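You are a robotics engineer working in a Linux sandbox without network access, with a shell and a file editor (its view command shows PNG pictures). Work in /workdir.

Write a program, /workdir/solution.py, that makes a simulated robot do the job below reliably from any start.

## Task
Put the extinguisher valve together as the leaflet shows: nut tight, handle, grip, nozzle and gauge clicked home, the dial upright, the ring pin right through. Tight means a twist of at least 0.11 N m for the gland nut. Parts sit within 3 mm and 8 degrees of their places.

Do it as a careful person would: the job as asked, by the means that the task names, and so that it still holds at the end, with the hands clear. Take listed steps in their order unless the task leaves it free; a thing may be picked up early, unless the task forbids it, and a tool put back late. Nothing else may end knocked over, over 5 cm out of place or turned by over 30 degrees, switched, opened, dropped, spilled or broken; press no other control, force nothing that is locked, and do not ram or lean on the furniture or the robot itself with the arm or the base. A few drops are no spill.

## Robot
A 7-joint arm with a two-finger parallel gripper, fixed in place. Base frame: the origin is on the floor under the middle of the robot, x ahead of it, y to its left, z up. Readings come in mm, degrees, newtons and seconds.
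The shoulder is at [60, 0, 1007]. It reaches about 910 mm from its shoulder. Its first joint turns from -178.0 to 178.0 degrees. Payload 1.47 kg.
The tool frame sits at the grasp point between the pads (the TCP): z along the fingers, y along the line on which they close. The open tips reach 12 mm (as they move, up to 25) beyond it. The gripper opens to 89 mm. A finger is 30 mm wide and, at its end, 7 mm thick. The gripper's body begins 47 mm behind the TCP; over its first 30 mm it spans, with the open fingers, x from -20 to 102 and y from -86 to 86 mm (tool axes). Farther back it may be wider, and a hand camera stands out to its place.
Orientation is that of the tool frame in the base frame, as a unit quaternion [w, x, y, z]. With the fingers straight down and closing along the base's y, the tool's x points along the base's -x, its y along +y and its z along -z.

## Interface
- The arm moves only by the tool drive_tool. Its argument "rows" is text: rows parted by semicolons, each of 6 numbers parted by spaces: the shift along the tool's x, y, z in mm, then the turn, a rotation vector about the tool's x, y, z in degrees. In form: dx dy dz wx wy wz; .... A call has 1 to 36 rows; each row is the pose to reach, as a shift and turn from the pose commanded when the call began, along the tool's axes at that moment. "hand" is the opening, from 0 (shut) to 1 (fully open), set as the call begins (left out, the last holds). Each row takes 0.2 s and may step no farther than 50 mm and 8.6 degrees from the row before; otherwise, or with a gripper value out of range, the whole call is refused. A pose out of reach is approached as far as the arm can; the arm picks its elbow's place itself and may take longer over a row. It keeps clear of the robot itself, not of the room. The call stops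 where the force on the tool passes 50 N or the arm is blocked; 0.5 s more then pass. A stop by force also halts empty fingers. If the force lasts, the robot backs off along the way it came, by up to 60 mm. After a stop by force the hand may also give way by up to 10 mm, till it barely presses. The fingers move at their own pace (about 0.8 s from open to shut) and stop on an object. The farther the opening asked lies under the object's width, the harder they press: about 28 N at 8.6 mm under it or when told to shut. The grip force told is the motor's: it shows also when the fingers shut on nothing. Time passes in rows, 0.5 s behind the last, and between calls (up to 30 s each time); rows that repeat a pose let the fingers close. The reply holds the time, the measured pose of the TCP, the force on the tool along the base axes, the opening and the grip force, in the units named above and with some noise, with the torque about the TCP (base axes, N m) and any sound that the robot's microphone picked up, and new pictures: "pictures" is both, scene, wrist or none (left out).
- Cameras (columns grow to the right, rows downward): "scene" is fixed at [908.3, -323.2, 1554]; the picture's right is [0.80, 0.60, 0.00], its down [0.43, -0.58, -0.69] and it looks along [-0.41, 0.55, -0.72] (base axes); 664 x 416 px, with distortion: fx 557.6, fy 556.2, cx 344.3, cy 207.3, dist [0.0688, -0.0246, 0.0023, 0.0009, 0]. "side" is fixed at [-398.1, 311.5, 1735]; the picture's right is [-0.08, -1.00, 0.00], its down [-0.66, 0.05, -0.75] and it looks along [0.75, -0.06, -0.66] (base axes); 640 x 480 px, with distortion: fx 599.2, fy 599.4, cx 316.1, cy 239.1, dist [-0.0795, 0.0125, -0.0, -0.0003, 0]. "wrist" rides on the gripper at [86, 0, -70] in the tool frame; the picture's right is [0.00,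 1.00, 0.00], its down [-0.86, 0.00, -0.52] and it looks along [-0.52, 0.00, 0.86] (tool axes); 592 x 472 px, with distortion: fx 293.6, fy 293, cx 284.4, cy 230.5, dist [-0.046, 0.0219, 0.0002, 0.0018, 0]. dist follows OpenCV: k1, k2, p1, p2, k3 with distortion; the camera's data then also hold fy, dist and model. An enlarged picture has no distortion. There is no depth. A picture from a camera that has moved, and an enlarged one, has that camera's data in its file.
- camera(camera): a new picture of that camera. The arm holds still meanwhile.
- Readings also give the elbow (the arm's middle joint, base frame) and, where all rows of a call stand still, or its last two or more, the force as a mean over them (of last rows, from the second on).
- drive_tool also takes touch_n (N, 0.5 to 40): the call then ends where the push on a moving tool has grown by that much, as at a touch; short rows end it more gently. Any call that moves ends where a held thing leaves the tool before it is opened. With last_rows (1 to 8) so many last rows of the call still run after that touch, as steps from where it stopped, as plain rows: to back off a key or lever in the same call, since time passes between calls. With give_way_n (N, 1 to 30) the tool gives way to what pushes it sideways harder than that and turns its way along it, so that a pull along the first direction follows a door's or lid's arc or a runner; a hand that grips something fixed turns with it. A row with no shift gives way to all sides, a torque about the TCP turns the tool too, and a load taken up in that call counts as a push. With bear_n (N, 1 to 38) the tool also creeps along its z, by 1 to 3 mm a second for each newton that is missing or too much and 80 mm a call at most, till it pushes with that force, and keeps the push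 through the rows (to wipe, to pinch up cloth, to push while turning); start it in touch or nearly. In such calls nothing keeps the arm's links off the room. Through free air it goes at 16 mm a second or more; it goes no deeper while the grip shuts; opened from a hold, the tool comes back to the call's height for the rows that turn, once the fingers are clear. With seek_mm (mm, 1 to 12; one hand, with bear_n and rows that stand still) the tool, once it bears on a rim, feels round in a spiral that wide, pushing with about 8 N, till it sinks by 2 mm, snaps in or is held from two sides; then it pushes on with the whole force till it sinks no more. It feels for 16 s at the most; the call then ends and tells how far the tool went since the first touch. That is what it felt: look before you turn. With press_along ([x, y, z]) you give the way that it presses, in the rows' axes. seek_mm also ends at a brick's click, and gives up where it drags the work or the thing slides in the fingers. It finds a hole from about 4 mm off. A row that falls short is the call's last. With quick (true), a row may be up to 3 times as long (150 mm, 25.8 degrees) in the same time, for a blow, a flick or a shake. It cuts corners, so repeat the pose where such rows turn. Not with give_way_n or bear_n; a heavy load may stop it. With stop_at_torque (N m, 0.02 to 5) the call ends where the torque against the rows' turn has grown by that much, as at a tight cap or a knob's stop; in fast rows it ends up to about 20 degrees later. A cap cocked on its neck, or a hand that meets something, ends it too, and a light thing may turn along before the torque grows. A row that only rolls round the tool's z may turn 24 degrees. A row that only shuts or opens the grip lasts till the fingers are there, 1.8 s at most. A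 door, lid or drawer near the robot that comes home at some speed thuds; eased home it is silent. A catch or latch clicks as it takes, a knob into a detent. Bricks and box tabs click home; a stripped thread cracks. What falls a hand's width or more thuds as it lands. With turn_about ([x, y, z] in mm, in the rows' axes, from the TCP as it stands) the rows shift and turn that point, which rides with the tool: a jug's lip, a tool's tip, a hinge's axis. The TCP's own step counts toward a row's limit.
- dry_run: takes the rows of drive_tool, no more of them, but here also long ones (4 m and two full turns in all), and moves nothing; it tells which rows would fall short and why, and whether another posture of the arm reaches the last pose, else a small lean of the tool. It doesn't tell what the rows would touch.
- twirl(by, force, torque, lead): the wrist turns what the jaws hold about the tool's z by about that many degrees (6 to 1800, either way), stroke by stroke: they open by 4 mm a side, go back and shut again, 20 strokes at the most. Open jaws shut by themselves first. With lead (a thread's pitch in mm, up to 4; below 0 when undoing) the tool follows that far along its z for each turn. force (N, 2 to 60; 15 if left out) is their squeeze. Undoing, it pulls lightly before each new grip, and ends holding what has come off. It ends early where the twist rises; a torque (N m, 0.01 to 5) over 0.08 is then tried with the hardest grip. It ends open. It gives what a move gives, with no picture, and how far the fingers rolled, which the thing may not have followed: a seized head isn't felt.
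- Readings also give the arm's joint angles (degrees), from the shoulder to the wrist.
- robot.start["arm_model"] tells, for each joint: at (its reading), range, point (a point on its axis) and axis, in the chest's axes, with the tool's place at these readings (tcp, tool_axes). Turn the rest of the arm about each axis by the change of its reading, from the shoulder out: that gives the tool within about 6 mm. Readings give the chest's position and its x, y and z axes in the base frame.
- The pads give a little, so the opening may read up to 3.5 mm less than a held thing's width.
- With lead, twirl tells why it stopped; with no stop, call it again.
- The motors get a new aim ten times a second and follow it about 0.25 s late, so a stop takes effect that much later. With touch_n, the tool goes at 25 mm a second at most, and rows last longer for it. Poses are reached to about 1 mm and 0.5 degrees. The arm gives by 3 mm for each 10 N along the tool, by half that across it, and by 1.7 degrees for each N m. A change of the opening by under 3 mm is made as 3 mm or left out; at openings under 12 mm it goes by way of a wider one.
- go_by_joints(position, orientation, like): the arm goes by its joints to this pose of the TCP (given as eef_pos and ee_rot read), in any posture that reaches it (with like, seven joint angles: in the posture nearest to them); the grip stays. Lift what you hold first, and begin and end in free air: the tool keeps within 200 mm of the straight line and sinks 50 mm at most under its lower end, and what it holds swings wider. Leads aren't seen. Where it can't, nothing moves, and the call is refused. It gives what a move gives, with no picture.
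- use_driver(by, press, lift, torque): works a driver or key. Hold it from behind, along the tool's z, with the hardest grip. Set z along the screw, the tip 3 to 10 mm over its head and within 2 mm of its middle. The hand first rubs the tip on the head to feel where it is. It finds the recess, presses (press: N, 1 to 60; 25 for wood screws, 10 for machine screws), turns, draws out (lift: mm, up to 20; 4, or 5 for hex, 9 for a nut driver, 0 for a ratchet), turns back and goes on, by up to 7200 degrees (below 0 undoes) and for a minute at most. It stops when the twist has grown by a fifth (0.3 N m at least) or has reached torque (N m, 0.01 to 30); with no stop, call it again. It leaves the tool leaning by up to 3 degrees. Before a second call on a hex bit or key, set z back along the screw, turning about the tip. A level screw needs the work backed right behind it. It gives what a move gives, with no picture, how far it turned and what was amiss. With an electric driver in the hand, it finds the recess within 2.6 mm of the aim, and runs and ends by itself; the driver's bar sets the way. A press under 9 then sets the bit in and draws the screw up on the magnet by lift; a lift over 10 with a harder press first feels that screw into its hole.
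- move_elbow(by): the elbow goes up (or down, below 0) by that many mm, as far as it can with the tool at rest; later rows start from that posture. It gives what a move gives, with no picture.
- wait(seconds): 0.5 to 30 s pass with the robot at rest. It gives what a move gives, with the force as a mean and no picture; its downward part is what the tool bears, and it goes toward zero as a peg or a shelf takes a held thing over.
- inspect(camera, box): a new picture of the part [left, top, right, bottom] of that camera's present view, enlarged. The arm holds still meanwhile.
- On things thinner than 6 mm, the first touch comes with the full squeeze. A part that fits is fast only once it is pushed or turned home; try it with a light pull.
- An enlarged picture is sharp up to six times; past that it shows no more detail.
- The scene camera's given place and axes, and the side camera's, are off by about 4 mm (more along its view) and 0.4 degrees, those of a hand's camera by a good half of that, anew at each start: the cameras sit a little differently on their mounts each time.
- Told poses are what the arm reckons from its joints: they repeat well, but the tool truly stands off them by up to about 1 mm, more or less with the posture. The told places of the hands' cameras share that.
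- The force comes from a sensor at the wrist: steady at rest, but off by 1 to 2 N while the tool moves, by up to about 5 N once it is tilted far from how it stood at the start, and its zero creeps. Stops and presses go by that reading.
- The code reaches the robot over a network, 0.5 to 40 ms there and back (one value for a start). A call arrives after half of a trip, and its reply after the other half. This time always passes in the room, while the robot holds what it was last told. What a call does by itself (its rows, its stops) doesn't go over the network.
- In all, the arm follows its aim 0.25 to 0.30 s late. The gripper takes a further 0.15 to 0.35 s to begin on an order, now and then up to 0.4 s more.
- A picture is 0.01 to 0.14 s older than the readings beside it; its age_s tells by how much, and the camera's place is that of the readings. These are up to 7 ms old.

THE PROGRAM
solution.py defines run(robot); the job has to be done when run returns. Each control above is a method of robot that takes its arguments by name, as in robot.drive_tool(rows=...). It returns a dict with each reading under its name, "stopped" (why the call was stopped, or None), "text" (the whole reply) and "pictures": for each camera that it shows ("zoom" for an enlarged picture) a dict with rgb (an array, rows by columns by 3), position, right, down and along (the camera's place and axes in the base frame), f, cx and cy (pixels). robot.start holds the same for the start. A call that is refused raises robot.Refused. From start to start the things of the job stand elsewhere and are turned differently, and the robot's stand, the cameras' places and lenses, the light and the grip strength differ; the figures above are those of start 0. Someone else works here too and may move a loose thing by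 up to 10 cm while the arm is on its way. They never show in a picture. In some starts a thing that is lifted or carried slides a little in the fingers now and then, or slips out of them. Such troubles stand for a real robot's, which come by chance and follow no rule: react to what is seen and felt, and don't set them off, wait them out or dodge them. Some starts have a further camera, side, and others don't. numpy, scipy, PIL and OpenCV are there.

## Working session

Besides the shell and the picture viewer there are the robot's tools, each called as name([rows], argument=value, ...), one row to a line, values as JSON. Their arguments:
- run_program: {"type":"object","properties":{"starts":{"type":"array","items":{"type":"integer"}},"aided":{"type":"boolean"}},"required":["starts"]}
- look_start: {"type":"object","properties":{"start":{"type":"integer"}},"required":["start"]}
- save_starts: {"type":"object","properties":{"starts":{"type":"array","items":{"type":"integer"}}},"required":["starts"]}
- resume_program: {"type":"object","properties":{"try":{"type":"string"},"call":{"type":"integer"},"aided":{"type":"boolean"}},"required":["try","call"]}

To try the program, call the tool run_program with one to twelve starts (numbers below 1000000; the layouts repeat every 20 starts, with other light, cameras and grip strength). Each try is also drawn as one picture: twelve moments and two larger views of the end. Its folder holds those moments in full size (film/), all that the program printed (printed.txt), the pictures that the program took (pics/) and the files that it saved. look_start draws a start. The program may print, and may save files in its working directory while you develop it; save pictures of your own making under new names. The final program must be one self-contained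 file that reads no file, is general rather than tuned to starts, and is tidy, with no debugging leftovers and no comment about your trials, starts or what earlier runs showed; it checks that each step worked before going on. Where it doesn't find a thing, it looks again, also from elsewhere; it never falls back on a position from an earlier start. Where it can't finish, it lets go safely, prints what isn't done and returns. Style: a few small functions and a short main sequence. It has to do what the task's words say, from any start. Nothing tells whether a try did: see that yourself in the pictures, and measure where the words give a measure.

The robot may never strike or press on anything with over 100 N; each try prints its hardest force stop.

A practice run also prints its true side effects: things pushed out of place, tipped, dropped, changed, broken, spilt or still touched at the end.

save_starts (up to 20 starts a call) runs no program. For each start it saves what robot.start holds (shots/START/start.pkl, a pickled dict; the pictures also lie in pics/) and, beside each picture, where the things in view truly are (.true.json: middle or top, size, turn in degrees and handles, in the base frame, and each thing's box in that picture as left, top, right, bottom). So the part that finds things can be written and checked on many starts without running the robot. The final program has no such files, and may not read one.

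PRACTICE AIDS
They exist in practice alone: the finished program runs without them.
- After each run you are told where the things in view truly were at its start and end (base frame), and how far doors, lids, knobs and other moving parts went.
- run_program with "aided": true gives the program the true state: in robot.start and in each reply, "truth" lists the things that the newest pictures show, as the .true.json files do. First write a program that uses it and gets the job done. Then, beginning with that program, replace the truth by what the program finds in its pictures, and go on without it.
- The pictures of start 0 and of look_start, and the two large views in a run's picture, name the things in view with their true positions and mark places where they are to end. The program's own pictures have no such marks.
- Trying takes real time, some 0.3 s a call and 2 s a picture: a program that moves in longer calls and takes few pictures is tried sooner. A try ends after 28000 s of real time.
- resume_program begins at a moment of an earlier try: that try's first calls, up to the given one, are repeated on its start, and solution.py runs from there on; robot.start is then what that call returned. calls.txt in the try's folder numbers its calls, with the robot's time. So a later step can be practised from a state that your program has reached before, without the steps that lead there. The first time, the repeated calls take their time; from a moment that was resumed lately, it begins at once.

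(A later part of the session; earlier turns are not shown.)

```bash
cd /workdir && cat src/7_find.py src/8_plan.py
```

```text
# ---------------------------------------------------------------- finding the things

WORK_PLACE = grid(range(-345, 440, 3), range(-230, 210, 3))


def sight_valve(cell, view):
    """Placements of the valve's jig at the blue patches of a picture, as (score, pose)."""
    mask = cv2.morphologyEx((view.colours()[0] > .5).astype(np.uint8), cv2.MORPH_CLOSE, np.ones((5, 5)))
    _, _, sizes, centres = cv2.connectedComponentsWithStats(mask)
    found = []
    for size, centre in zip(sizes[1:, 4], centres[1:]):
        spot = view.on_plane(centre, cell.table + 10) - 10 * Z
        area = size * (norm(spot - view.eye) / view.f) ** 2 / max(.2, unit(view.eye - spot)[2])
        if 1500 < area < 20000 and norm((spot - cell.chain.shoulder)[:2]) < 1000:
            facing = [S for S in spins(10) if S[:3, 1] @ (spot - cell.chain.shoulder) > 0]
            found += search(BODY, facing, spot + grid(*[range(-24, 25, 3)] * 2), [view], 4, 1)
    return found


def valve_sightings(cell):
    """Likely poses of the valve: from the fixed cameras first, then from the wrist on a round over the bench."""
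    fixed = [View(picture) for name, picture in cell.robot.start["pictures"].items() if name != "wrist"]
    rounds = ([cell.look((cell.chain.shoulder + 520 * heading(a)) * [1, 1, 0] + cell.table * Z, 600, 0, 65, 500)]
              for a in (15, -35, 65, -80, 110))
    for views in chain([fixed], rounds):
        found = sorted((f for view in views for f in sight_valve(cell, view)), key=lambda f: -f[0])
        yield from (T for score, T in found[:2] if score > .55)


def find_valve(cell):
    """Find the valve body, and measure on it how the wrist camera sits on its mount."""
    for T in valve_sightings(cell):
        cell.fixtures = [(BODY, T), (LEAFLET, T @ shift(150 * Y))]
        views = [cell.look(apply(T, 45 * Z), 110, 0, 70, 320)]
        pixels = views[0].rgb.reshape(-1, 3)
        cell.wood = views[0].wood = np.median(pixels[pixels[:, 0] > 1.2 * pixels[:, 2]], 0)
        turns = [pose(T[:3, :3]) @ turn(Z, a) for a in range(-12, 13, 3)]
        T = search(BODY, turns, T[:3, 3] + grid(*[range(-20, 21, 2)] * 2), views, 2.5, 1)[0][1]
        ways = [(-75, 45, 200), (-40, 60, 420), (0, 78, 185, 0), (0, 78, 400, 90), (0, 78, 185, 180), (0, 78, 400, 270),
                (40, 60, 420), (75, 45, 200), (0, 42, 200)]
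        views += [cell.look(apply(T, 50 * Z), 80, *way) for way in ways]
        T, score = fit(BODY, T, views, (6, 6, 10, .02, .02, 4), mount_play=(3, 3, 5, .4, .4, .4),
                       reaches=(6, 5, 4, 3, 2.5, 2, 1.5, 1.2, .8, .6, .5))
        if score > .35:
            cell.valve, cell.mount = T, inv(views[0].told) @ views[0].T
            cell.fixtures = [(BODY, T), (LEAFLET, T @ shift(150 * Y))]
            return
    raise Lost("the valve body was not found")


def survey(cell, side):
    """Pictures of the whole work place, from two directions."""
    tiles = apply(cell.valve, grid((-200, 30, 260), (-105, 80)))
    return cell.screened([cell.look(tile, 150, side + k, 58, 400) for k in (-35, 35) for tile in tiles])


def coloured(views, colour, points):
    """For each point, the share of the pictures that show the colour there."""
    votes, count = np.zeros(len(points)), np.zeros(len(points))
    for view in views:
        seen = view.read(view.clear, points)
        votes += seen * view.read(view.evidence(view.f / 120)[BINS + COLOURS.index(colour)], points) / 100
        count += seen
    return votes / np.maximum(count, 1)


def find_fixtures(cell, views):
    """The leaflet, the parts' holder and the outline of the bench."""
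    area, facing = apply(cell.valve, WORK_PLACE), pose(cell.valve[:3, :3])
    spots = apply(cell.valve, grid(range(-150, 151, 5), range(125, 230, 4)))
    spots = spots[(coloured(views, "bright", spots + apply(facing, (0, 4, 9))) > .5)
                  & (coloured(views, "wood", spots - apply(facing, 9 * Y)) > .5)]
    leaflet = search(LEAFLET, [facing @ turn(Z, a) for a in np.arange(-21, 21, 1.2)], spots, views, 4, 1)
    spots = area[coloured(views, "dark", area + 18 * Z) > .5]
    spots = spots[np.mean([coloured(views, "dark", spots + 18 * Z + 48 * d) for d in around(Z, 12)], 0) > .75]
    holder = search(HOLDER, spins(3, 180), spots, views, 3.5, 1)
    if leaflet and leaflet[0][0] > .45:
        cell.fixtures[1] = LEAFLET, leaflet[0][1]
    if holder and holder[0][0] > .45:
        cell.fixtures[2:] = [(HOLDER, fit(HOLDER, holder[0][1], views, (4, 4, .2, 0, 0, 3), reaches=(4, 3, 2, 1.5, 1))[0])]
    cell.outline = ConvexHull(area[coloured(views, "wood", area) > .9][:, :2]).equations


def floor_spots(cell):
    """Points of the work place, each at the height of what is there to lie on."""
    spots = apply(cell.valve, WORK_PLACE)
    spots = spots[cell.from_edge(spots) > -10]
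    for shape, T in cell.fixtures:
        covered = shape.contains(apply(inv(T), spots + 6 * Z))
        if shape is LEAFLET:
            spots = spots[~covered]
        else:
            spots[covered, 2] += 17.8 if shape is HOLDER else 9.8
    return spots


@dataclass(eq=False)
class Sighting:
    part: Part
    pose: np.ndarray
    rest: int
    score: float
    doubt: float            # how unusual it is to lie like that
    lean: float             # how unusual it is to lean there

    @property
    def middle(self):
        return apply(self.pose, self.part.shape.middle)

    def about_turned(self):
        return replace(self, pose=shift(self.middle) @ turn(Z, 180) @ shift(-self.middle) @ self.pose)

    def overlaps(self, other):
        return clearance(self.part.shape, self.pose, [(other.part.shape, other.pose)], 0) < -1.5 or norm(self.middle - other.middle) < 8


def ranked(sightings):
    return sorted((f for f in sightings if f.score > .4), key=lambda f: -f.score)


def refine(cell, sighting, views, slack, loose=False):
    """The sighting fitted closely and rated. A loose fit lets the part lean."""
    play = (3, 3, 3, 6, 6, 6) if loose else (3, 3, .6, 0, 0, 8)
    T, score = matched(sighting.part.shape, sighting.pose, views, play, cell.fixtures[2:], slack=slack)
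    return replace(sighting, pose=T, score=score - sighting.doubt - sighting.lean * loose)


def trials(cell, part, views, floor):
    """The ways in which a part may lie, as (number of the rest, pose, spots where its colour shows)."""
    sockets = [s for shape, T in cell.fixtures if shape is HOLDER and part.sunk for s in apply(T, SOCKETS)]
    for socket in sockets:
        if norm((floor - socket)[:, :2]).min(initial=9) < 5:
            yield 0, SAME, socket + grid((-2, 0, 2), (-2, 0, 2), part.sunk)
    for number, rest in enumerate(part.rests):
        colour, landmark = part.landmark(rest)
        yield number, rest, floor[coloured(views, colour, floor + landmark) > .45]


def sightings(cell, part, views, slack, floor, expected=()):
    """Distinct likely placements of a part, best first. Unless it is expected here, rarer rests are tried only if need be."""
    found = [refine(cell, Sighting(part, T, 0, 0, .03, .1), views, slack) for T in expected]
    for number, rest, spots in trials(cell, part, views, floor):
        for score, T in search(part.shape, part.placements(rest, max(16, int(part.shape.radius))), spots, views, slack):
            borne = cell.from_edge(apply(T, part.shape.middle)) > 4
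            if score > .4 and borne and (rest is SAME or clearance(part.shape, T, cell.fixtures, 0) > -4.5):
                perched = rest is not SAME and bottom(part.shape, T) > cell.table + 5
                doubt, lean = .03 * min(number, 2) + .08 * perched, .04 if rest is SAME else .15
                found.append(refine(cell, Sighting(part, T, number, score, doubt, lean), views, slack))
        if not expected and any(f.score > .7 for f in found):
            break
    found = ranked(found + [refine(cell, f.about_turned(), views, slack) for f in ranked(found)[:3]])
    found = ranked(found + [refine(cell, f, views, slack, True) for f in found[:2]])
    return [f for i, f in enumerate(found) if not any(f.overlaps(better) for better in found[:i])]


def recognise(cell, views, slack, floor, wanted=None, expected=()):
    """Sightings of all loose things, best first. One that shares its place with another loses by it."""
    found = []
    for part in [BONNET, *(p for p in cell.parts[::-1] if not p.home)]:
        found += sightings(cell, part, views, slack, floor, expected if part is wanted else ())
        for f in found:
            if f.part is part and f.score > .75 and not wanted and part is not BONNET:
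                floor = floor[~part.shape.contains(apply(inv(f.pose), floor * [1, 1, 0] + f.middle * Z))]
    rivals = [max((g.score for g in found if g is not f and g.overlaps(f)), default=0) for f in found]
    return ranked(replace(f, score=f.score - .2 * ramp(rival - f.score, -.1, .2)) for f, rival in zip(found, rivals))


def allotted(parts, found):
    """One sighting for as many of the parts as can have one, no two in the same place, with the best total score."""
    found = [f for f in found if f.part in parts]
    merit, choices = np.zeros((len(parts), len(found))), {}
    for f in reversed(found):
        slot = parts.index(f.part), next(i for i, g in enumerate(found) if g.overlaps(f))
        merit[slot], choices[slot] = f.score - .3, f
    return [choices[slot] for slot in zip(*linear_sum_assignment(merit, maximize=True)) if slot in choices]


def take_stock(cell, side):
    """Survey the bench and note where each thing is most likely to be."""
    views = survey(cell, side)
    find_fixtures(cell, views)
    found, loose = recognise(cell, views, 3, floor_spots(cell)), [p for p in cell.parts if not p.home]
    chosen = allotted(loose, found)
    cell.strangers = [(BONNET.shape, f.pose) for f in found
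                      if f.part is BONNET and f.score > .6 and not any(f.overlaps(g) for g in chosen)]
    for part in loose:
        guesses = sorted((f for f in found if f.part is part), key=lambda f: f not in chosen)[:3]
        part.guesses = [f.pose for f in guesses]
        if guesses and (part.pose is None or guesses[0].score > .7):
            part.pose = part.guesses[0]


def examine(cell, part, T, least=.55):
    """Look closely at where the part should be, and take over its exact pose if it is there."""
    middle, radius = apply(T, part.shape.middle), part.shape.radius
    views = [cell.look(middle, 1.15 * radius + 22, side, 52, 190 + radius, subject=part) for side in (-50, 50)]
    cell.fixtures[2:] = [(HOLDER, fit(HOLDER, U, views, (1, 1, .1, 0, 0, .5), cell.things()[3:])[0]) for _, U in cell.fixtures[2:]]
    floor = floor_spots(cell)
    floor = floor[norm((floor - middle)[:, :2]) < radius + 20]
    found = [f for f in recognise(cell, cell.screened(views), 2.4, floor, part, [T]) if f.part is part and f.score > least]
    if found:
        part.pose, part.rest = found[0].pose, found[0].rest
    return bool(found)


def locate(cell, part):
    """Find the part exactly; if it is not where it was last seen, survey the bench again from other sides."""
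    if part.pose is not None and examine(cell, part, part.pose):
        return
    for side, least in ((0, .52), (40, .48), (-40, .44)):
        part.pose = None
        take_stock(cell, side)
        if any(examine(cell, part, guess, least) for guess in part.guesses):
            return
    part.pose = None
    raise Lost(f"the {part.name} was not found")


# ---------------------------------------------------------------- choosing holds

MARGIN = 9      # how much wider than a part the fingers open


@dataclass(eq=False)
class Plan:
    """One hold, with the part's pose and the arm's posture where it is taken and where it is brought."""
    cost: float
    group: Holds
    grasp: np.ndarray
    poses: list
    postures: list
    seating: bool


class Site:
    """How easily each of a part's holds can be had while the part is at some pose."""

    def __init__(self, cell, part, T, overrun=(0, 0, 0)):
        self.cell, self.part, self.overrun, self.rated = cell, part, overrun, {}
        self.floor = min(cell.table, bottom(part.shape, T))
        self.poses = np.array([T @ S for S in part.symmetries])
        goals = np.array([self.poses @ group.grasp for group in part.holds])
        self.strain, self.postures = np.full(goals.shape[:2], np.inf), np.zeros((*goals.shape[:2], 7))
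        downward = goals[..., 2, 2] < .1
        if downward.any():
            self.postures[downward], self.strain[downward] = cell.chain.postures(goals[downward], cell.table)

    def rate(self, number):
        """Costs of a group's holds for each of the part's equivalent poses."""
        if number not in self.rated:
            group, strain = self.part.holds[number], self.strain[number]
            costs = self.rated[number] = np.full((len(strain), len(group.costs)), np.inf)
            for i in np.argsort(strain):
                T = self.poses[i] @ group.grasp
                moves = group.shifts @ T[:3, :3].T + self.overrun
                low = bottom(hand_shape(group.width), T) + moves[:, 2] - self.floor
                if strain[i] < costs.min() + 1 and low.max() > 0:
                    gaps = clearances(hand_shape(group.width, MARGIN), T, moves, self.cell.things(self.part), 8)
                    crowding = 4 * ramp(low, 3, 0) + 5 * ramp(gaps, 3, .3) + ramp(gaps, 8, 3)
                    costs[i] = np.where((low > 0) & (gaps > .3), strain[i] + crowding, np.inf)
        return self.rated[number]


def best_hold(here, there, seating):
    """The cheapest Plan that takes the part from one site to the other, or None."""
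    groups, best = here.part.holds, None
    bounds = here.strain.min(1) + there.strain.min(1) + [g.costs.min() if g.seats or not seating else np.inf for g in groups]
    for n in np.argsort(bounds):
        if bounds[n] >= (best.cost if best else np.inf):
            break
        costs = groups[n].costs + here.rate(n).min(0) + there.rate(n).min(0)
        k = costs.argmin()
        if costs[k] < (best.cost if best else np.inf):
            ends = [(site, site.rate(n)[:, k].argmin()) for site in (here, there)]
            best = Plan(costs[k], groups[n], groups[n].grasp @ shift(groups[n].shifts[k]),
                        [site.poses[i] for site, i in ends], [site.postures[n, i] for site, i in ends], seating)
    return best


def free_spots(cell, part):
    """Places on the bench to set the part down at: the roomiest within easy reach first."""
    spots = apply(cell.valve, grid(range(-260, 281, 20), range(-180, 141, 20)))
    spots = spots[cell.from_edge(spots) > part.shape.radius + 12]
    clouds = [apply(T, shape.cloud[::4]) for shape, T in cell.things(part)]
    room = np.min([norm(spots[:, None, :2] - cloud[:, :2]).min(1) for cloud in clouds], 0) - part.shape.radius
    reach = norm((spots - cell.chain.shoulder)[:, :2])
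    cost = ((reach - 520) / 110) ** 2 + 4 * ramp(room, 80, 0) + 2 * ramp(cell.from_edge(spots), 110, 30)
    floor, chosen = floor_spots(cell), []
    for i in np.argsort(cost):
        level = floor[norm(floor - spots[i]).argmin()]
        if room[i] > 5 and norm(level - spots[i]) < 4 and all(norm(spots[i] - other) > 90 for other in chosen):
            chosen.append(spots[i])
    return chosen[:2]


def stood(part, T, spot):
    """The pose, turned like T, in which the part stands on a spot."""
    return shift(spot - apply(T, part.shape.middle) * [1, 1, 0] - bottom(part.shape, T) * Z) @ T


def cheapest(site, goals):
    """The best Plan from a site to one of the goals, its cost including the way on from there; or None."""
    plans = [(best_hold(site, goal, onward == 0), onward) for goal, onward in goals]
    return min((replace(p, cost=p.cost + onward) for p, onward in plans if p), key=lambda p: p.cost, default=None)


def best_stopover(cell, part, here, seat):
    """A Plan that sets the part down so that it can be taken better; or None."""
    spots, known = free_spots(cell, part), [(seat, 0)]
    for T in part.stopovers:
        sites = [Site(cell, part, stood(part, U, spot)) for spot, U in product(spots, part.placements(T, 12))]
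        onward = [cheapest(site, known) for site in sites]
        goals = sorted(((site, 3 + (p.cost if p else 30)) for site, p in zip(sites, onward)), key=lambda g: g[1])
        plan = cheapest(here, goals)
        if plan:
            return plan
        known += goals[:4]


def choose_plan(cell, part):
    """Straight to the seat if that is handy, else by way of the bench; or None. A dial has to be read from above first."""
    here, seat = Site(cell, part, part.pose), Site(cell, part, cell.valve @ part.seat, 1.5 * part.clicks * cell.way(part))
    plans = [best_hold(here, seat, True)] if part.name != "gauge" or part.pose[2, 2] > .9 else [None]
    if not plans[0] or plans[0].cost > 9:
        plans.append(best_stopover(cell, part, here, seat))
    return min(filter(None, plans), key=lambda p: p.cost, default=None)
```

```bash
cd /workdir && cat src/5_parts.py src/6_cell.py
```

```text
# ---------------------------------------------------------------- the parts

@dataclass(eq=False)
class Holds:
    """Holds on a part that share the direction of the hand."""
    grasp: np.ndarray       # the tool's pose in the part's frame
    shifts: np.ndarray      # from there to each hold, along the tool's axes
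    costs: np.ndarray
    width: float
    seats: bool             # firm enough to put the part home with

    def fitted(self, shape):
        """Those of the holds in which nothing but the pads touches the part."""
        hand = hand_shape(self.width + 1.5)
        free = clearances(hand, self.grasp, self.shifts @ self.grasp[:3, :3].T, [(shape, SAME)], 1) > 0
        return replace(self, shifts=self.shifts[free], costs=self.costs[free])


def pinches(patch, close, ahead, width, leans, least, seats=True, cost=0.):
    """Holds whose pads cover at least that share of a patch of the part's middle plane.

    To seat a part, the covered piece should be centred on the line of push, which runs through the patch's middle.
    """
    groups = []
    for lean, side in product(leans, (1, -1)):
        z = apply(turn(close, lean), ahead)
        F = frame(z, side * np.cross(close, z), np.mean(patch, 0))
        x, _, depth = apply(inv(F), patch).T
        dx, dz = grid(range(-20, 21, 2), np.arange(depth.min() + 1, depth.max() + 6, 1.5)).T[:2, :, None]
        cover = ramp(15 - np.abs(x - dx), .5, 4) * ramp(dz - depth, 0, 4) * (dz - depth < 28)
        centres = cover @ patch / (cover.sum(1, keepdims=True) + 1e-6)
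        off_centre = ((apply(inv(F), centres)[:, 0] - dx[:, 0]) / 20) ** 2 + seats * ((centres - np.mean(patch, 0))[:, 0] / 5) ** 2
        costs, firm = cost + 3 * (1 - cover.mean(1)) + (lean / 45) ** 2 + off_centre, cover.mean(1) >= least
        groups.append(Holds(F @ shift(-tip_reach(width) * Z), (dx * X + dz * Z)[firm], costs[firm], width, seats))
    return [group for group in groups if len(group.costs)]


def axis_patch(low, high):
    return np.outer(np.linspace(low, high, 12), Z)


@dataclass(eq=False)
class Part:
    name: str
    shape: Shape
    rests: list             # the ways in which it can lie, handiest first
    symmetries: list
    holds: list = ()
    seat: np.ndarray = None     # where the hand brings it, in the valve's frame
    way: np.ndarray = None      # the direction in which it goes there
    lead: float = 0.            # the length of that way
    touch: float = 8.           # the force at which it counts as caught on that way
    entered: float = 3.     # how much of the way may then be left if it is rightly in
    sunk: float = None      # its height when it stands in the holder
    settles: float = 0.     # how far it goes on from there
    clicks: bool = False
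    stopovers: list = None      # the ways in which to set it down, if not its rests
    pose: np.ndarray = None
    rest: int = 0
    plan: object = None
    placed: bool = False        # it is at its seat, if not yet home
    secured: bool = False       # it has clicked, is tight or was felt to be all the way in
    home: bool = False
    guesses: tuple = ()

    def __post_init__(self):
        self.stopovers = self.stopovers or self.rests
        self.rests = [shift(-self.landmark(R)[1] * [1, 1, 0] - bottom(self.shape, R) * Z) @ R for R in self.rests]
        self.holds = [group for group in (group.fitted(self.shape) for group in self.holds) if len(group.costs)]

    def landmark(self, T):
        """Colour and place of a painted point that lies high up and near the middle, if possible in the main colour."""
        points, colours = apply(T, self.shape.painted), self.shape.colours
        merit = points[:, 2] - .2 * norm((points - points.mean(0))[:, :2]) + 4 * (colours == np.bincount(colours).argmax())
        best = np.argmax(merit.round(2))
        return COLOURS[colours[best]], points[best]

    def placements(self, rest, count):
        """A rest at so many turns about the upright, unless they are all alike."""
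        return [rest] if len(self.symmetries) > 2 and abs(rest[2, 2]) > .99 else [S @ rest for S in spins(360 / count)]


BONNET = Part("bonnet", bonnet_shape(), [SAME], spins(90))


def make_parts():
    """The parts in the leaflet's order."""
    round_, steep, flat = spins(15), (0, 15, 30, 38, 45, 52, 60), (60, 70, 80, 90, 105, 120, 135, 150)
    both = sorted({k * a for a in steep for k in (1, -1)})
    tip, sides, dropped = partial(turn, Y), [turn(X, 90), turn(X, -90)], shift(10 * Z) @ turn(Y, 90)
    front, ring = pose(np.column_stack([X, Z, -Y])), 59.5 * Z
    spring = Part("spring", spring_shape(), [SAME, tip(90)], round_ + [shift(24 * Z) @ tip(180) @ S for S in round_],
                  pinches(axis_patch(13, 23.5), Y, -Z, 14, steep, .25)
                  + pinches(axis_patch(4, 20), Y, -Z, 14, (80, 90), .3, False)
                  + pinches(2.5 * around(Z, 6) + 12 * Z, Z, X, 24, (0,), .6, False, 2),
                  shift(94.5 * Z), -Z, 16, 3, sunk=17.8, settles=30.5)
    stem = Part("stem", stem_shape(), [SAME, tip(98)], round_,
                pinches(axis_patch(27, 42), Y, -Z, 8, steep, .15)
                + pinches(axis_patch(10, 16), Y, -Z, 15.8, (80, 90, 100), .5, False),
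                shift(79 * Z), -Z, 28, 4, sunk=8.8)
    nut = Part("gland nut", nut_shape(), [SAME, tip(90), tip(180)], round_,
               pinches(axis_patch(3, 15.5), Y, -Z, 27, steep, .4) + pinches(axis_patch(.5, 15.5), Y, -Z, 27, flat, .3, False),
               shift(94.2 * Z), -Z, 36, 4, settles=5, stopovers=[SAME, tip(90), dropped])
    lying = [SAME, *sides, tip(211), tip(180), tip(90)]
    handle = Part("handle", handle_shape(), lying + [tip(-5.7) @ S for S in sides], [SAME],
                  pinches([(x, 0, z) for x in (-6, 2, 10) for z in range(28, 51, 4)], Y, -Z, 37.6, both, .6)
                  + pinches([(x, 0, z) for x in (-6, 2, 10) for z in range(4, 51, 8)], Y, -X, 37.6, both, .25, False, 2)
                  + [g for k in (1, -1) for z, leans in ((24, (35, 42, 48, 54, 70, 90)), (3, (110, 125, 135, 145)))
                     for g in pinches(axis_patch(z, z + 21) + (2, 17.3 * k, 0), X, -Z, 45.7, -k * np.array(leans), .4, False)],
                  shift(77 * Z), -Z, 54, 6, 5, clicks=True, stopovers=lying)
    grip = Part("grip", grip_shape(), [SAME, *sides, tip(175)], [SAME],
                pinches([(x, 0, z) for x in range(-32, -7, 2) for z in (11.5, 13.5, 15.5)], Y, -Z, 27.8, both, .2)
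                + pinches([(x, 0, z) for x in range(-8, 8, 4) for z in (4, 8, 12)], Y, -X, 27.8, both, .3, False, 2)
                + [g for k in (1, -1) for g in pinches(grid(range(-38, -13, 4), (7 * k, 11 * k), 8), Z, -k * Y, 15.8,
                                                       (-30, 0, 30), .4, False, 2)],
                shift([20, 0, 124]), -Z, 16, 6, 4.5, clicks=True, stopovers=[SAME, turn(X, 42), turn(X, -42), tip(-65), *sides, tip(175)])
    pin = Part("ring pin", pin_shape(), [turn(X, 90)], spins(180),
               pinches(ring + 12.8 * around(Y, 20), Y, -Z, 4, both, .4)
               + [g for k in (1, -1) for g in pinches([ring], X, k * Y, 28.6, (-15, 0, 15), .2, cost=2)],
               shift([-11.9, 26, 119]) @ front, Y, 51, 6, sunk=4.2)
    gauge = Part("gauge", gauge_shape(), [SAME, *(tip(a) @ S for a in (90, 41) for S in spins(90)), tip(180)], [SAME],
                 [g for S in round_ for g in pinches(axis_patch(12, 23), S[:3, 1], -Z, 30, steep, .55)]
                 + [g for S in spins(30) for g in pinches(axis_patch(10.5, 23), S[:3, 1], -Z, 30, flat[3:], .35, False)]
                 + [g for d in around(Z, 12) for g in pinches(np.outer(range(6, 14), d) + 17 * Z, Z, -d, 16, (0,), .5, False, 2)],
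                 shift([0, -19.2, 60]) @ front, Y, 17, 6, 4.5, sunk=8.8, clicks=True, stopovers=[SAME, tip(90), dropped])
    nozzle = Part("nozzle", nozzle_shape(), [tip(85.7), tip(180), SAME], round_,
                  pinches(axis_patch(32, 41), Y, -Z, 19.4, (45, 60, 70, 80, 86, 95), .4)
                  + pinches(axis_patch(51, 55), Y, -Z, 23, steep[2:] + flat[1:4], .8, False)
                  + pinches(axis_patch(10, 19), Y, Z, 16, steep[2:] + flat[1:4], .3, False)
                  + pinches(2.5 * around(Z, 6) + 27.6 * Z, Z, X, 55.2, (0,), .6, False, 2),
                  shift([21, 0, 60]) @ tip(90), -X, 17, 3, 6.8, sunk=8.8, clicks=True, stopovers=[tip(85.7), tip(180)])
    return [spring, stem, nut, handle, grip, pin, gauge, nozzle]
# ---------------------------------------------------------------- moving among the things

BENCH_HEIGHT = 750.


def between(T, U, count):
    way = twist(inv(T) @ U)
    return [T @ nudge(way * k / count) for k in range(1, count + 1)]


class Cell(Arm):
    """The arm together with what is known of the bench around it."""

    def __init__(self, robot):
        self.valve = shift(BENCH_HEIGHT * Z)
        self.fixtures, self.strangers, self.outline, self.parts = [], [], None, make_parts()
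        self.held, self.in_hand = None, SAME
        super().__init__(robot)

    def call(self, control, **arguments):
        reply = super().call(control, **arguments)
        if self.held and (self.opening < 1.5 or "left the tool" in str(reply.get("stopped"))):
            part, self.held, self.aim = self.held, None, self.T
            part.pose = None
            raise Trouble(f"the {part.name} slipped out of the fingers")
        return reply

    @property
    def carried(self):
        return self.T @ self.in_hand

    @property
    def table(self):
        return self.valve[2, 3]

    def way(self, part):
        return self.valve[:3, :3] @ part.way

    def from_edge(self, points):
        """How far inside the bench's outline the points lie."""
        return -(points[..., :2] @ self.outline[:, :2].T + self.outline[:, 2]).max(-1)

    def things(self, *without):
        placed = [(p.shape, p.pose) for p in self.parts if p.pose is not None and p not in (self.held, *without)]
        return self.fixtures + self.strangers + placed

    def screened(self, views):
        """The views, with the valve marked as hiding what lies behind it."""
        for view in views:
            view.screens += [(UPRIGHT, self.valve)] + [(p.shape, p.pose) for p in self.parts if p.home]
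        return views

    def moving(self, T):
        return [(hand_shape(round(self.opening)), T)] + ([(self.held.shape, T @ self.in_hand)] if self.held else [])

    def lowest(self, T):
        return min(bottom(*thing) for thing in self.moving(T)) - self.table

    def gap(self, T, within):
        return min(clearance(*thing, self.things(), within) for thing in self.moving(T))

    def raised(self, T, q, height):
        """A pose and posture above T at the given height, drawn in or pushed out as far as the reach needs."""
        rise, inward = height - self.lowest(T), unit((self.chain.shoulder - T[:3, 3]) * [1, 1, 0])
        if rise <= 0:
            return T, q
        goals = [shift(rise * Z + pull * inward) @ T for pull in (0, 30, -40, 70, -80, 120, 190)]
        postures, reached = self.chain.solve(goals, q)
        least = self.gap(T, 8) - 1.5
        for i in np.argsort(np.isinf(self.chain.strain(postures, self.table)), kind="stable"):
            if reached[i] and all(self.gap(U, 8) > least for U in between(T, goals[i], 8)):
                return goals[i], postures[i]
        return None

    def travel(self, T, q, **guard):
        """Go up, over by the joints and down to pose T in posture q, as low as is safe."""
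        self.aim = self.T
        for height in (105, 150, 200, 260, 340):
            start, end = self.raised(self.aim, self.q, height), self.raised(T, q, height)
            if not (start and end):
                continue
            postures = np.linspace(start[1], end[1], 25)
            poses = self.chain.forward(postures)[0]
            least = min(self.gap(start[0], 30) - 8, self.gap(end[0], 30) - 8)
            if all(self.lowest(U) > 85 and self.gap(U, 30) > max(least, 3) for U in poses):
                break
        else:
            raise Trouble("no free way was found")
        if start[0] is not self.aim:
            self.glide(start[0])
        hops = int(np.clip(np.ceil(np.abs(start[1] - end[1])[:6].max() / 70), 1, 4))
        for k in range(24 // hops, 24, 24 // hops):
            self.swing(poses[k], postures[k])
        self.swing(*end)
        if end[0] is not T:
            self.glide(T, **guard)

    def look(self, point, radius, side=0, elevation=55, distance=200, roll=None, subject=None):
        """A picture of the point from about `side` degrees off the direction in which the robot stands."""
        toward = self.chain.shoulder - point
        azimuth = np.degrees(np.arctan2(toward[1], toward[0])) + side
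        changes = np.array(list(product((0, -25, 25, -50, 50), (0, -14, 14, 28), range(0, 360, 45))))
        ways = [heading(azimuth + a, min(elevation + e, 88)) for a, e, _ in changes]
        goals = [frame(-way, np.cross(Z, way), point + distance * way) @ turn(Z, spin) @ inv(CAMERA @ self.mount)
                 for way, spin in zip(ways, changes[:, 2])]
        postures, strain = self.chain.postures(goals, self.table)
        cost = strain + (changes[:, 0] / 25) ** 2 + (changes[:, 1] / 18) ** 2 + norm(postures - self.q) / 150
        if roll is not None:
            cost += 6 * (1 - np.cos(np.radians(changes[:, 2] - roll)))
        for shape, U in self.things(subject) if subject else ():
            cost += 4 * shape.hides(apply(inv(U), point + distance * np.array(ways)), apply(inv(U), point), -4)
        for i in np.argsort(cost)[:np.isfinite(cost).sum()]:
            if self.lowest(goals[i]) > 50 and self.gap(goals[i], 25) >= 25:
                with suppress(Trouble):
                    self.travel(goals[i], postures[i])
                    if self.opening < 80 and clearance(hand_shape(FULL_OPENING), self.T, self.things()) > 8:
                        self.fingers(FULL_OPENING)
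                    return self.picture(point, radius)
        if distance > 450:
            raise Trouble("no place to look from was found")
        return self.look(point, radius, side, elevation, distance + 70, roll, subject)
```

```bash
cd /workdir && cat dev/seg.sh | head -20; W=150 dev/seg.sh 033 1 'DROPPED ring pin' 1 400 | grep -v "inspect\|go_by_joints\|camera" | awk 'NR<=110' | cut -c1-170
```

```text
#!/bin/bash
# seg.sh RUN START 'from-regex' [nth] [lines] [skip-to-regex]: compact log segment
awk -v p="$3" -v n="${4:-1}" '$0~p{c++} c>=n' /workdir/runs/$(printf %03d $((10#$1)))_start$2/log.txt | awk -v p="${6:-.}" '$0~p{g=1} g' | grep -v "picture" | sed 's/  */ /g; s/\[drive\] t=[0-9.]* r=[0-9]*//; s/ t=[0-9.]* r=[0-9]*//; s/\[ /[/g; s/ \]/]/g; s/stopped in row/st/; s/: the force on the tool.*//; s/\[(.the tool went since the first touch/went/; s/\. / /g; s/\.\]/]/g' | cut -c1-${W:-120} | head -${5:-30}
DROPPED ring pin [386.0, 273.0, 752.0] 90 call 620
 621  [-203 -86.5 191.8] w 0.0 F [-0.3 -0.6 0.7] | [-205 -120 2] 90/-134.0 tool [120.1 -62.5 136.3] 
PRINT the ring pin slipped out of the fingers; trying again call 621
 622 [go_by] [-83.5 -31.7 216.4] w 0.0 F [-0.3 -0.6 0.8] | [-205 -120 2] 90/-134.0 
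 623  [-83.5 -32.4 216.5] w 88.9 F [-0.3 -0.6 0.7] | [-205 -120 2] 90/-134.0 
 625 [go_by] [-83.4 -44.6 203.3] w 88.9 F [-0.6 -0.6 0.5] | [-205 -120 2] 90/-134.0 
 626 [go_by] [0.9 -95.7 207.9] w 88.9 F [-0.1 -0.6 0.7] | [-205 -120 2] 90/-134.0 
 final pin p162 0.30 moved [-0.3 0.1 -0.5] turn [-1.1 0.3 -0.8] err [-192.9 -108.7 -116] tilt 90/91
CHECKPOINT ring pin 627
 628 [go_by] [-282.3 -200.8 272.2] w 88.9 F [-0.1 -0.5 0.5] | [-205 -120 2] 90/-134.0 
 630 [go_by] [-264.9 -41.8 266] w 88.9 F [-0.4 -0.5 0.2] | [-205 -120 2] 90/-134.0 
 632 [go_by] [-87.4 -154.1 272.1] w 88.9 F [-0.5 -0.4 0.7] | [-205 -120 2] 90/-134.0 
 634 [go_by] [-72.7 -12.1 265.9] w 88.9 F [-0.6 -0.4 0.5] | [-205 -120 2] 90/-134.0 
 636 [go_by] [127.8 -146.4 266.4] w 88.9 F [-0.1 -0.5 0.9] | [-205 -120 2] 90/-134.0 
 638 [go_by] [137.4 15.7 266.7] w 88.9 F [-0.1 -0.4 0.6] | [-205 -120 2] 90/-134.0 
 640 [go_by] [-119.8 -194.9 275.6] w 88.9 F [0.3 -0.3 0.5] | [-205 -120 2] 90/-134.0 
 642 [go_by] [-102.6 -82.9 233.2] w 88.9 F [-0 -0.8 1] | [-205 -120 2] 90/-134.0 
 644 [go_by] [61.7 -219.2 274.8] w 88.9 F [0.1 -0.4 0.9] | [-205 -120 2] 90/-134.0 
 646 [go_by] [67.3 -105.8 233.1] w 88.9 F [-0 -0.8 0.9] | [-205 -120 2] 90/-134.0 
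 648 [go_by] [213.5 -287.5 233] w 88.9 F [0.2 -0.9 1.1] | [-205 -120 2] 90/-134.0 
 650 [go_by] [247 -108.6 232.9] w 88.9 F [-0.2 -0.6 1] | [-205 -120 2] 90/-134.0 
 652 [go_by] [-75.2 -60.3 184.8] w 88.9 F [-0.4 -0.6 0.9] | [-205 -120 2] 90/-134.0 
 653 [go_by] [-243.6 -147.1 163.7] w 88.9 F [0.1 -0.5 1.2] | [-205 -120 2] 90/-134.0 
 654  [-243.9 -146.8 123.6] w 88.9 F [-0.8 -0.5 1.3] | [-205 -120 2] 90/-134.0 
 656 [go_by] [-171.3 -153.9 122.7] w 88.9 F [-0.4 -1 1.1] | [-205 -120 2] 90/-134.0 
PLAN ring pin rest 0 SEAT 7.3 w 28.6 tilts [0, 0] at [-205 -120 2] call 657
 658  [-171.3 -153.8 122.7] w 38.2 F [-0.3 -0.6 0.9] | [-205 -120 2] 90/-134.0 
 659  [-170.8 -154.1 131.4] w 37.4 F [-0.1 -0.6 1] | [-205 -120 2] 90/-134.0 
 660 [go_by] [-237.7 -122.1 129.1] w 37.4 F [-0 -0.7 0.9] | [-205 -120 2] 90/-134.0 
 661  [-237 -122.5 70.9] w 37.4 F [-0 -0.7 0.9] | [-205 -120 2] 90/-134.0 
 pregrasp pin p177 0.96 moved [0.5 -0.3 -0.1] turn [-0 1.2 0] err [-0.8 0.4 0.9] tilt 90/90
 663  [-236.7 -121.6 56.1] w 37.4 F [-0.4 -0.7 1] | [-205 -120 2] 90/-134.0 
 664  [-237.1 -121.7 26.2] w 37.4 F [-0.4 -0.7 1] | [-205 -120 2] 90/-134.0 
 665  [-236.9 -121.1 28.6] w 0.0 F [-0.3 -1.2 3.8] | [-204 -124 2] 90/-135.0 st 1: the held thing left the tool; the commande 
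 666  [-236.9 -120.8 28.5] w 38.2 F [-0.2 -0.8 1.7] | [-204 -127 2] 90/-135.0 
PRINT the ring pin was not gripped properly; trying again call 666
 667  [-237 -121.3 63.1] w 38.2 F [-0.2 -0.6 0.6] | [-204 -127 2] 90/-135.0 
CHECKPOINT ring pin 667
 668  [-236.6 -121.3 130] w 38.2 F [0.3 -0.8 0.8] | [-204 -127 2] 90/-135.0 
 669 [go_by] [-243.9 -146.9 131.6] w 38.2 F [-0 -0.3 1.1] | [-204 -127 2] 90/-135.0 
 670  [-243.9 -146.9 122.4] w 38.2 F [-0 -0.8 1.5] | [-204 -127 2] 90/-135.0 
 671  [-243.8 -147.1 122.2] w 88.6 F [0.1 -0.8 1.2] | [-204 -127 2] 90/-135.0 
 673 [go_by] [-170.8 -152.8 122.5] w 88.6 F [0.2 -0.6 0.9] | [-204 -127 2] 90/-135.0 
PLAN ring pin rest 0 SEAT 7.3 w 28.6 tilts [0, 0] at [-203 -129 2] call 674
 675  [-170.8 -152.7 122.5] w 37.1 F [0.1 -0.6 0.8] | [-204 -127 2] 90/-135.0 
 676  [-170.9 -153.2 132] w 37.1 F [0.1 -0.7 0.7] | [-204 -127 2] 90/-135.0 
 677 [go_by] [-236.2 -127.6 129.2] w 36.7 F [0.4 -1 1] | [-204 -127 2] 90/-135.0 
 678  [-235.8 -126.8 71] w 36.7 F [0.2 -0.9 0.9] | [-204 -127 2] 90/-135.0 
 pregrasp pin p180 0.94 moved [0.4 0.3 -0.1] turn [0 -0.2 0] err [-0.9 2.4 0.8] tilt 90/90
 680  [-234.8 -126.1 56] w 37.1 F [-0.2 -0.9 1.2] | [-204 -127 2] 90/-135.0 
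 681  [-235 -126.2 55.9] w 37.1 F [-0.1 -0.8 1.1] | [-204 -127 2] 90/-135.0 
 682  [-235.5 -126.9 25.9] w 37.1 F [0.1 -0.8 1.2] | [-204 -127 2] 90/-135.0 
 683  [-235.5 -126.2 28.3] w 0.0 F [0.2 -1.3 3.8] | [-204 -125 2] 90/-134.0 
 684  [-235.7 -126.4 28.4] w 38.2 F [-0.2 -0.6 2.6] | [-204 -136 2] 90/-137.0 
PRINT the ring pin was not gripped properly; trying again call 684
 685  [-235.5 -125.8 63.6] w 38.2 F [-0.1 -1.1 1.1] | [-204 -136 2] 90/-137.0 
 686  [-235.1 -126.4 129.6] w 38.2 F [0.1 -0.9 0.8] | [-204 -136 2] 90/-137.0 
 687 [go_by] [-372.9 -183.1 232.5] w 38.2 F [-0.1 -1.1 1] | [-204 -136 2] 90/-137.0 
 688  [-372.6 -183.1 232.5] w 88.9 F [0.1 -1 1.2] | [-204 -136 2] 90/-137.0 
 690 [go_by] [-370.1 -1.8 232.4] w 88.9 F [-0 -1.1 1.5] | [-204 -136 2] 90/-137.0 
 692 [go_by] [-158.7 -98.2 232.9] w 88.9 F [0.1 -1.2 1.1] | [-204 -136 2] 90/-137.0 
 694 [go_by] [-158.2 60.1 233.1] w 88.9 F [0.4 -0.8 1.3] | [-204 -136 2] 90/-137.0 
 696 [go_by] [82.3 -44.2 233.1] w 88.9 F [0.1 -0.6 1.4] | [-204 -136 2] 90/-137.0 
 698 [go_by] [78 82.5 238.4] w 88.9 F [0.2 -0.8 1.5] | [-204 -136 2] 90/-137.0 
 700 [go_by] [11.2 -81.4 277.4] w 88.9 F [0.1 -0.5 1.4] | [-204 -136 2] 90/-137.0 
 701 [go_by] [-137.9 -215.7 272.3] w 88.9 F [0.1 -1.1 1] | [-204 -136 2] 90/-137.0 
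 703 [go_by] [-219.9 -80.9 252.2] w 88.9 F [0.4 -0.8 0.5] | [-204 -136 2] 90/-137.0 
 705 [go_by] [-39.6 -176.1 283.5] w 88.9 F [0.2 -0.9 1] | [-204 -136 2] 90/-137.0 
 707 [go_by] [-42.7 -64.4 252.9] w 88.9 F [0.2 -0.9 1.3] | [-204 -136 2] 90/-137.0 
 709 [go_by] [133.3 -205.9 252.5] w 88.9 F [0.3 -0.7 1] | [-204 -136 2] 90/-137.0 
 711 [go_by] [152 -40.2 252.4] w 88.9 F [0.3 -1.1 1.3] | [-204 -136 2] 90/-137.0 
CHECKPOINT ring pin 712
 713 [go_by] [-241.8 -162.8 122.3] w 88.9 F [-0 -0.8 0.8] | [-204 -136 2] 90/-137.0 
 715 [go_by] [-169.4 -168.9 123.1] w 88.9 F [-0 -1.1 0.3] | [-204 -136 2] 90/-137.0 
PLAN ring pin rest 0 SEAT 8.3 w 28.6 tilts [0, 0] at [-203 -138 2] call 716
 717  [-169.4 -168.8 123.2] w 37.4 F [-0.1 -1.1 0.7] | [-204 -136 2] 90/-137.0 
 718  [-169.5 -169.5 131.2] w 37.4 F [0.6 -1 0.9] | [-204 -136 2] 90/-137.0 
 719 [go_by] [-235.6 -136 129.8] w 37.4 F [0.1 -1 0.7] | [-204 -136 2] 90/-137.0 
 720  [-236 -135.9 70.9] w 37.4 F [-0 -0.8 1.2] | [-204 -136 2] 90/-137.0 
 pregrasp pin p195 0.91 moved [0.1 0.3 -0] turn [0 0.2 0] err [-0.4 1.3 0.8] tilt 90/90
 722  [-235.8 -136.1 55.3] w 37.4 F [0.1 -0.8 1] | [-204 -136 2] 90/-137.0 
 723  [-236.3 -134.8 55.5] w 37.4 F [0.4 -0.9 1.1] | [-204 -136 2] 90/-137.0 
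 724  [-235.7 -135.1 26.1] w 37.4 F [0.1 -0.8 0.8] | [-204 -136 2] 90/-137.0 
 725  [-235.5 -134.8 28.5] w 0.0 F [-0 -1.9 4.3] | [-204 -135 2] 90/-137.0 
 726  [-235.4 -135.1 28.7] w 38.2 F [-0.1 -1.5 2] | [-203 -124 2] 90/-134.0 
PRINT the ring pin was not gripped properly; trying again call 726
 727  [-235.8 -135.4 63.3] w 38.2 F [-0 -1 0.7] | [-203 -124 2] 90/-134.0 
CHECKPOINT ring pin 727
 728  [-235.4 -135 129.7] w 38.2 F [0.1 -0.8 0.6] | [-203 -124 2] 90/-134.0 
 729 [go_by] [-242.2 -166 131.5] w 38.2 F [0.1 -1.1 0.8] | [-203 -124 2] 90/-134.0 
 730  [-242.7 -164.4 122.5] w 38.2 F [0.1 -0.8 0.7] | [-203 -124 2] 90/-134.0 
 731  [-242.7 -164.4 122.6] w 88.9 F [0.1 -1 0.9] | [-203 -124 2] 90/-134.0 
 733 [go_by] [-169 -172.7 123.2] w 88.9 F [0.1 -1 0.3] | [-203 -124 2] 90/-134.0 
PLAN ring pin rest 0 SEAT 8.3 w 28.6 tilts [0, 0] at [-247 -123 2] call 734
 735  [-169.2 -172.7 123.2] w 38.2 F [-0.1 -1 0.4] | [-203 -124 2] 90/-134.0 
 736  [-169.8 -172 130.7] w 38.2 F [0.2 -0.9 0.5] | [-203 -124 2] 90/-134.0 
 737 [go_by] [-214.5 -127.3 129.5] w 38.2 F [-0 -1.3 0.4] | [-203 -124 2] 90/-134.0 
 738  [-214.7 -127.4 71] w 38.2 F [0.2 -0.8 0.8] | [-203 -124 2] 90/-134.0 
 pregrasp pin p198 0.81 moved [0.7 -0.1 -0.1] turn [0 0.1 -0] err [43.3 -1 0.9] tilt 90/90
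 740  [-213.9 -127.3 56.2] w 38.2 F [0.1 -1.1 0.4] | [-203 -124 2] 90/-134.0 
 741  [-214.5 -127.4 25.7] w 38.2 F [-0 -1 0.9] | [-203 -124 2] 90/-134.0 
 742  [-214.5 -127.3 25.7] w 28.8 F [0 -1 1] | [-202 -125 2] 90/-133.0 
 743  [-214.2 -127.1 50.8] w 28.8 F [0.1 -1.1 0.5] | [-202 -126 27] 90/-133.0 tool [12.5 -2.7 23.2] 
 744  [-214.5 -127.5 131.1] w 28.8 F [0.1 -0.8 0.8] | [-202 -127 108] 90/-133.0 tool [12.2 -2.3 22.5] 
 745 [go_by] [-10.9 -94.3 143.3] w 28.8 F [0.1 -1.1 0.7] | [-8 -106 120] 90/144.0 tool [11.8 -2.4 22.7] 
 746  [-13.3 -94 142.4] w 28.8 F [-0 -0.8 0.9] | [-11 -106 119] 90/144.0 tool [11.9 -1.9 22.9] 
 inhand pin p199 0.83 moved [-0.2 -0.5 -0.6] turn [-0.2 0 -0] err [2.1 -43.3 1.8] tilt 90/90
 host p199 0.00 moved [0.3 0.1 -0.1] turn [-0 -0 -0]
 748  [-12.1 -93.4 143.6] w 28.8 F [-0 -0.8 0.6] | [-10 -106 120] 90/144.0 tool [12.6 -2.1 23.1] 
 749  [-12.1 -93.3 143.6] w 28.8 F [-0 -0.6 1] | [-10 -106 120] 90/144.0 tool [12.6 -2.2 23.1] 
```

```bash
cd /workdir && cat src/4_arm.py
```

```text
# ---------------------------------------------------------------- the arm

class Chain:
    """The arm's kinematics, for many postures at once."""

    def __init__(self, start):
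        model, chest = start["arm_model"], pose(np.array(start["chest axes"]).T, start["chest position"])
        self.zero, (self.low, self.high) = np.array(model["at"]), np.array(model["range"]).T
        self.points, self.axes = apply(chest, model["point"]), unit(model["axis"]) @ chest[:3, :3].T
        self.tool = chest @ pose(np.array(model["tool_axes"]).T, model["tcp"])
        self.shoulder = self.points[0]

    def forward(self, q):
        """Tool poses, and a point and the direction of each joint's axis."""
        T, (points, axes) = np.tile(SAME, (len(q), 1, 1)), np.zeros((2, len(q), 7, 3))
        turns = Rotation.from_rotvec(((q - self.zero)[..., None] * self.axes).reshape(-1, 3), degrees=True)
        for i, R in enumerate(turns.as_matrix().reshape(-1, 7, 3, 3).swapaxes(0, 1)):
            axes[:, i], points[:, i] = T[:, :3, :3] @ self.axes[i], T[:, :3, :3] @ self.points[i] + T[:, :3, 3]
            T[:, :3, :3] = T[:, :3, :3] @ R
            T[:, :3, 3] = points[:, i] - T[:, :3, :3] @ self.points[i]
        return T @ self.tool, points, axes

    def solve(self, goals, q, rounds=30, wrap=False):
        """Postures near q that reach the goals, and whether each does."""
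        goals, q = np.array(goals), np.array(np.broadcast_to(q, (len(goals), 7)), float)
        for _ in range(rounds):
            T, points, axes = self.forward(q)
            off = Rotation.from_matrix(goals[:, :3, :3] @ T[:, :3, :3].swapaxes(1, 2)).as_rotvec()
            error = np.hstack([(goals[:, :3, 3] - T[:, :3, 3]) / 300, off])
            J = np.concatenate([np.cross(axes, T[:, None, :3, 3] - points) / 300, axes], 2)
            step = np.degrees(J @ np.linalg.solve(J.swapaxes(1, 2) @ J + 1e-3 * np.eye(6), error[..., None]))[..., 0]
            q += step * np.minimum(1, 25 / (np.abs(step).max(1, keepdims=True) + 1e-9))
            if wrap:
                q[:, 6] = (q[:, 6] + 180) % 360 - 180
            q = np.clip(q, self.low, self.high)
        return q, np.abs(error).max(1) < 2e-3

    def strain(self, q, table):
        """Cost of postures: infinite at the joints' ends, with a flipped wrist, a low arm or close to the robot's column."""
        T, points, _ = self.forward(q)
        room = np.minimum(q - self.low, self.high - q).min(1)
        hand = [T[:, :3, 3], points[:, 4], T[:, :3, :3] @ CAMERA[:3, 3] + T[:, :3, 3], T[:, :3, 3] - 260 * T[:, :3, 2]]
        column = np.min([norm((p - self.shoulder)[:, :2]) for p in hand], 0)
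        cost = (q[:, 2] / 70) ** 2 + (q[:, 4] / 120) ** 2 + 2 * ramp(room, 35, 12) + 2 * ramp(q[:, 3], 65, 35)
        high = (points[:, 3, 2] > self.shoulder[2]) & (points[:, 4:, 2].min(1) > table + 85)
        good = high & (room > 12) & (q[:, 3] > 35) & (q[:, 3] < 166) & (q[:, 5] > 3) & (column > 165)
        return np.where(good, cost + 2 * ramp(column, 240, 165), np.inf)

    def postures(self, goals, table):
        """The easiest posture for each goal, and its strain."""
        goals = np.array(goals)
        wrist = goals[:, :3, 3] - 250 * goals[:, :3, 2] - self.shoulder
        seeds = np.array([(0, 15, 0, 100, 0, 60, 0), (0, 15, 0, 100, 70, 50, -90), (0, 15, 0, 100, -70, 50, 90)], float)
        seeds = seeds[:, None].repeat(len(goals), 1)
        seeds[..., 0] = np.degrees(np.arctan2(wrist[:, 1], wrist[:, 0]))
        q, reached = self.solve(np.tile(goals, (len(seeds), 1, 1)), seeds.reshape(-1, 7), wrap=True)
        strain = np.where(reached, self.strain(q, table), np.inf).reshape(len(seeds), -1)
        best = strain.argmin(0), np.arange(len(goals))
        return q.reshape(seeds.shape)[best], strain[best]


class Arm:
    """The robot's controls in terms of base-frame poses."""

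    def __init__(self, robot):
        self.robot, self.reading, self.chain = robot, robot.start, Chain(robot.start)
        self.aim, self.mount, self.wood, self.clicked = self.T, SAME, WOOD, False

    @property
    def T(self):
        return pose(Rotation.from_quat(np.roll(self.reading["ee_rot"], -1)).as_matrix(), self.reading["eef_pos"])

    @property
    def q(self):
        return np.array(self.reading["joint angles"])

    @property
    def opening(self):
        return self.reading["gripper_width"]

    @property
    def force(self):
        return np.array(self.reading.get("mean force", self.reading["force"]))

    def call(self, control, **arguments):
        try:
            reply = getattr(self.robot, control)(**arguments)
        except self.robot.Refused as refusal:
            raise Refusal(f"{control} was refused: {refusal}") from None
        heard = str(reply.get("heard"))
        self.clicked = (self.clicked or "snap" in heard) and "pop" not in heard
        if "gripper_width" in reply:
            self.reading = reply
        return reply

    def line(self, T, step=40., rest=0, opening=None, **options):
        """Go straight to T in rows of at most `step`, then stand for `rest` rows. True if nothing stopped it."""
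        way = twist(inv(self.aim) @ T)
        count = max(1, int(np.ceil(max(norm(way[:3]) / step, norm(way[3:]) / min(8, step)))))
        if count + rest > 36:
            halfway = self.aim @ nudge(way / 2)
            return self.line(halfway, step, 0, opening, **options) and self.line(T, step, rest, **options)
        rows = ";".join(" ".join(f"{v:.3f}" for v in way * min(1, (i + 1) / count)) for i in range(count + rest))
        if opening is not None:
            options["hand"] = float(np.clip(opening / FULL_OPENING, 0, 1))
        stopped = self.call("drive_tool", rows=rows, **options)["stopped"]
        self.aim = self.T if stopped else T
        return not stopped

    def home_in(self, T):
        """Go straight to T and take out half of what the arm then lacks of it; the rest is scatter."""
        self.line(T, 15, 1)
        lack = twist(inv(self.T) @ T)
        if np.abs(lack).max() > .5:
            self.line(self.aim @ nudge(lack / 2), 15, 1)

    def advance(self, way, length, **guard):
        """Go so far along a direction from where the arm aims. Returns how much of it was left."""
        start = self.T[:3, 3]
        self.line(shift(length * way) @ self.aim, 3 if guard else 15, 1, **guard)
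        return length - (self.T[:3, 3] - start) @ way

    def lower(self, length):
        """Go down to a light touch, twice over because the sensor's noise can feign one. Returns the length left."""
        return self.advance(-Z, self.advance(-Z, length, touch_n=2.5), touch_n=2.5)

    def seek(self, way):
        """Bear lightly along a direction and feel round for an opening."""
        along = (way @ self.T[:3, :3]).tolist()
        if not self.call("drive_tool", rows=";".join(["0 0 0 0 0 0"] * 3), bear_n=8, seek_mm=4, press_along=along)["stopped"]:
            self.aim = self.T
            self.advance(way, 4, touch_n=1)
        self.aim = self.T

    def probe(self, way):
        """Touch at a few spots close round the present one, and end before the one that lies deepest."""
        touches = [self.T]
        for aside in 1.2 * around(way, 5):
            self.line(shift(aside - 2.5 * way) @ touches[0], 15, 1)
            self.advance(way, 6, touch_n=2)
            touches.append(self.T)
        self.line(shift(-2.5 * way) @ max(touches, key=lambda T: T[:3, 3] @ way), 15, 1)

    def press(self, way, length, most, idle):
        """Push on in steps up to a click, a length or a force over `idle`, giving way to side loads. Returns the force."""
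        start = self.T[:3, 3]
        for _ in range(25):
            load, gone = self.force - idle, self.T[:3, 3] - start
            if self.clicked or -load @ way > most or gone @ way > length:
                break
            aside = .2 * load - .7 * gone
            if not self.line(shift(2.5 * way + aside - aside @ way * way) @ self.aim, rest=2):
                break
        self.line(self.T)
        return -load @ way

    def fingers(self, opening):
        self.line(self.aim, opening=opening)

    def glide(self, T, **guard):
        if not self.line(T, 30, **guard) or norm(self.T[:3, 3] - T[:3, 3]) > 5:
            self.aim = self.T
            raise Trouble("the hand was held up on its way")

    def swing(self, T, q):
        """Go by the joints to pose T in posture q; if that is refused, follow the same way in short straight moves."""
        orientation = np.roll(Rotation.from_matrix(T[:3, :3]).as_quat(), 1)
        try:
            self.call("go_by_joints", position=T[:3, 3].tolist(), orientation=orientation.tolist(), like=q.tolist())
            self.aim = self.T
        except Refusal:
            count = 2 + int(np.abs(q - self.q).max() / 20)
            for U in [*self.chain.forward(np.linspace(self.q, q, count))[0][1:-1], T]:
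                self.glide(U, touch_n=10)

    def picture(self, point, radius):
        """An enlarged picture of the wrist camera that takes in a ball about the point."""
        lens, local = self.robot.start["pictures"]["wrist"], apply(inv(self.T @ CAMERA @ self.mount), point)
        size = np.array(lens["rgb"].shape[1::-1])
        half = size * np.clip(lens["f"] * radius / max(local[2], 1) / size[1], 1 / 12, .49)
        middle = np.clip([lens["cx"], lens["cy"]] + lens["f"] * local[:2] / max(local[2], 1), half, size - half)
        reply = self.call("inspect", camera="wrist", box=[int(v) for v in np.r_[middle - half, middle + half]])
        return View(reply["pictures"]["zoom"], self.mount, [(hand_shape(round(self.opening)), self.T)], self.wood)
```

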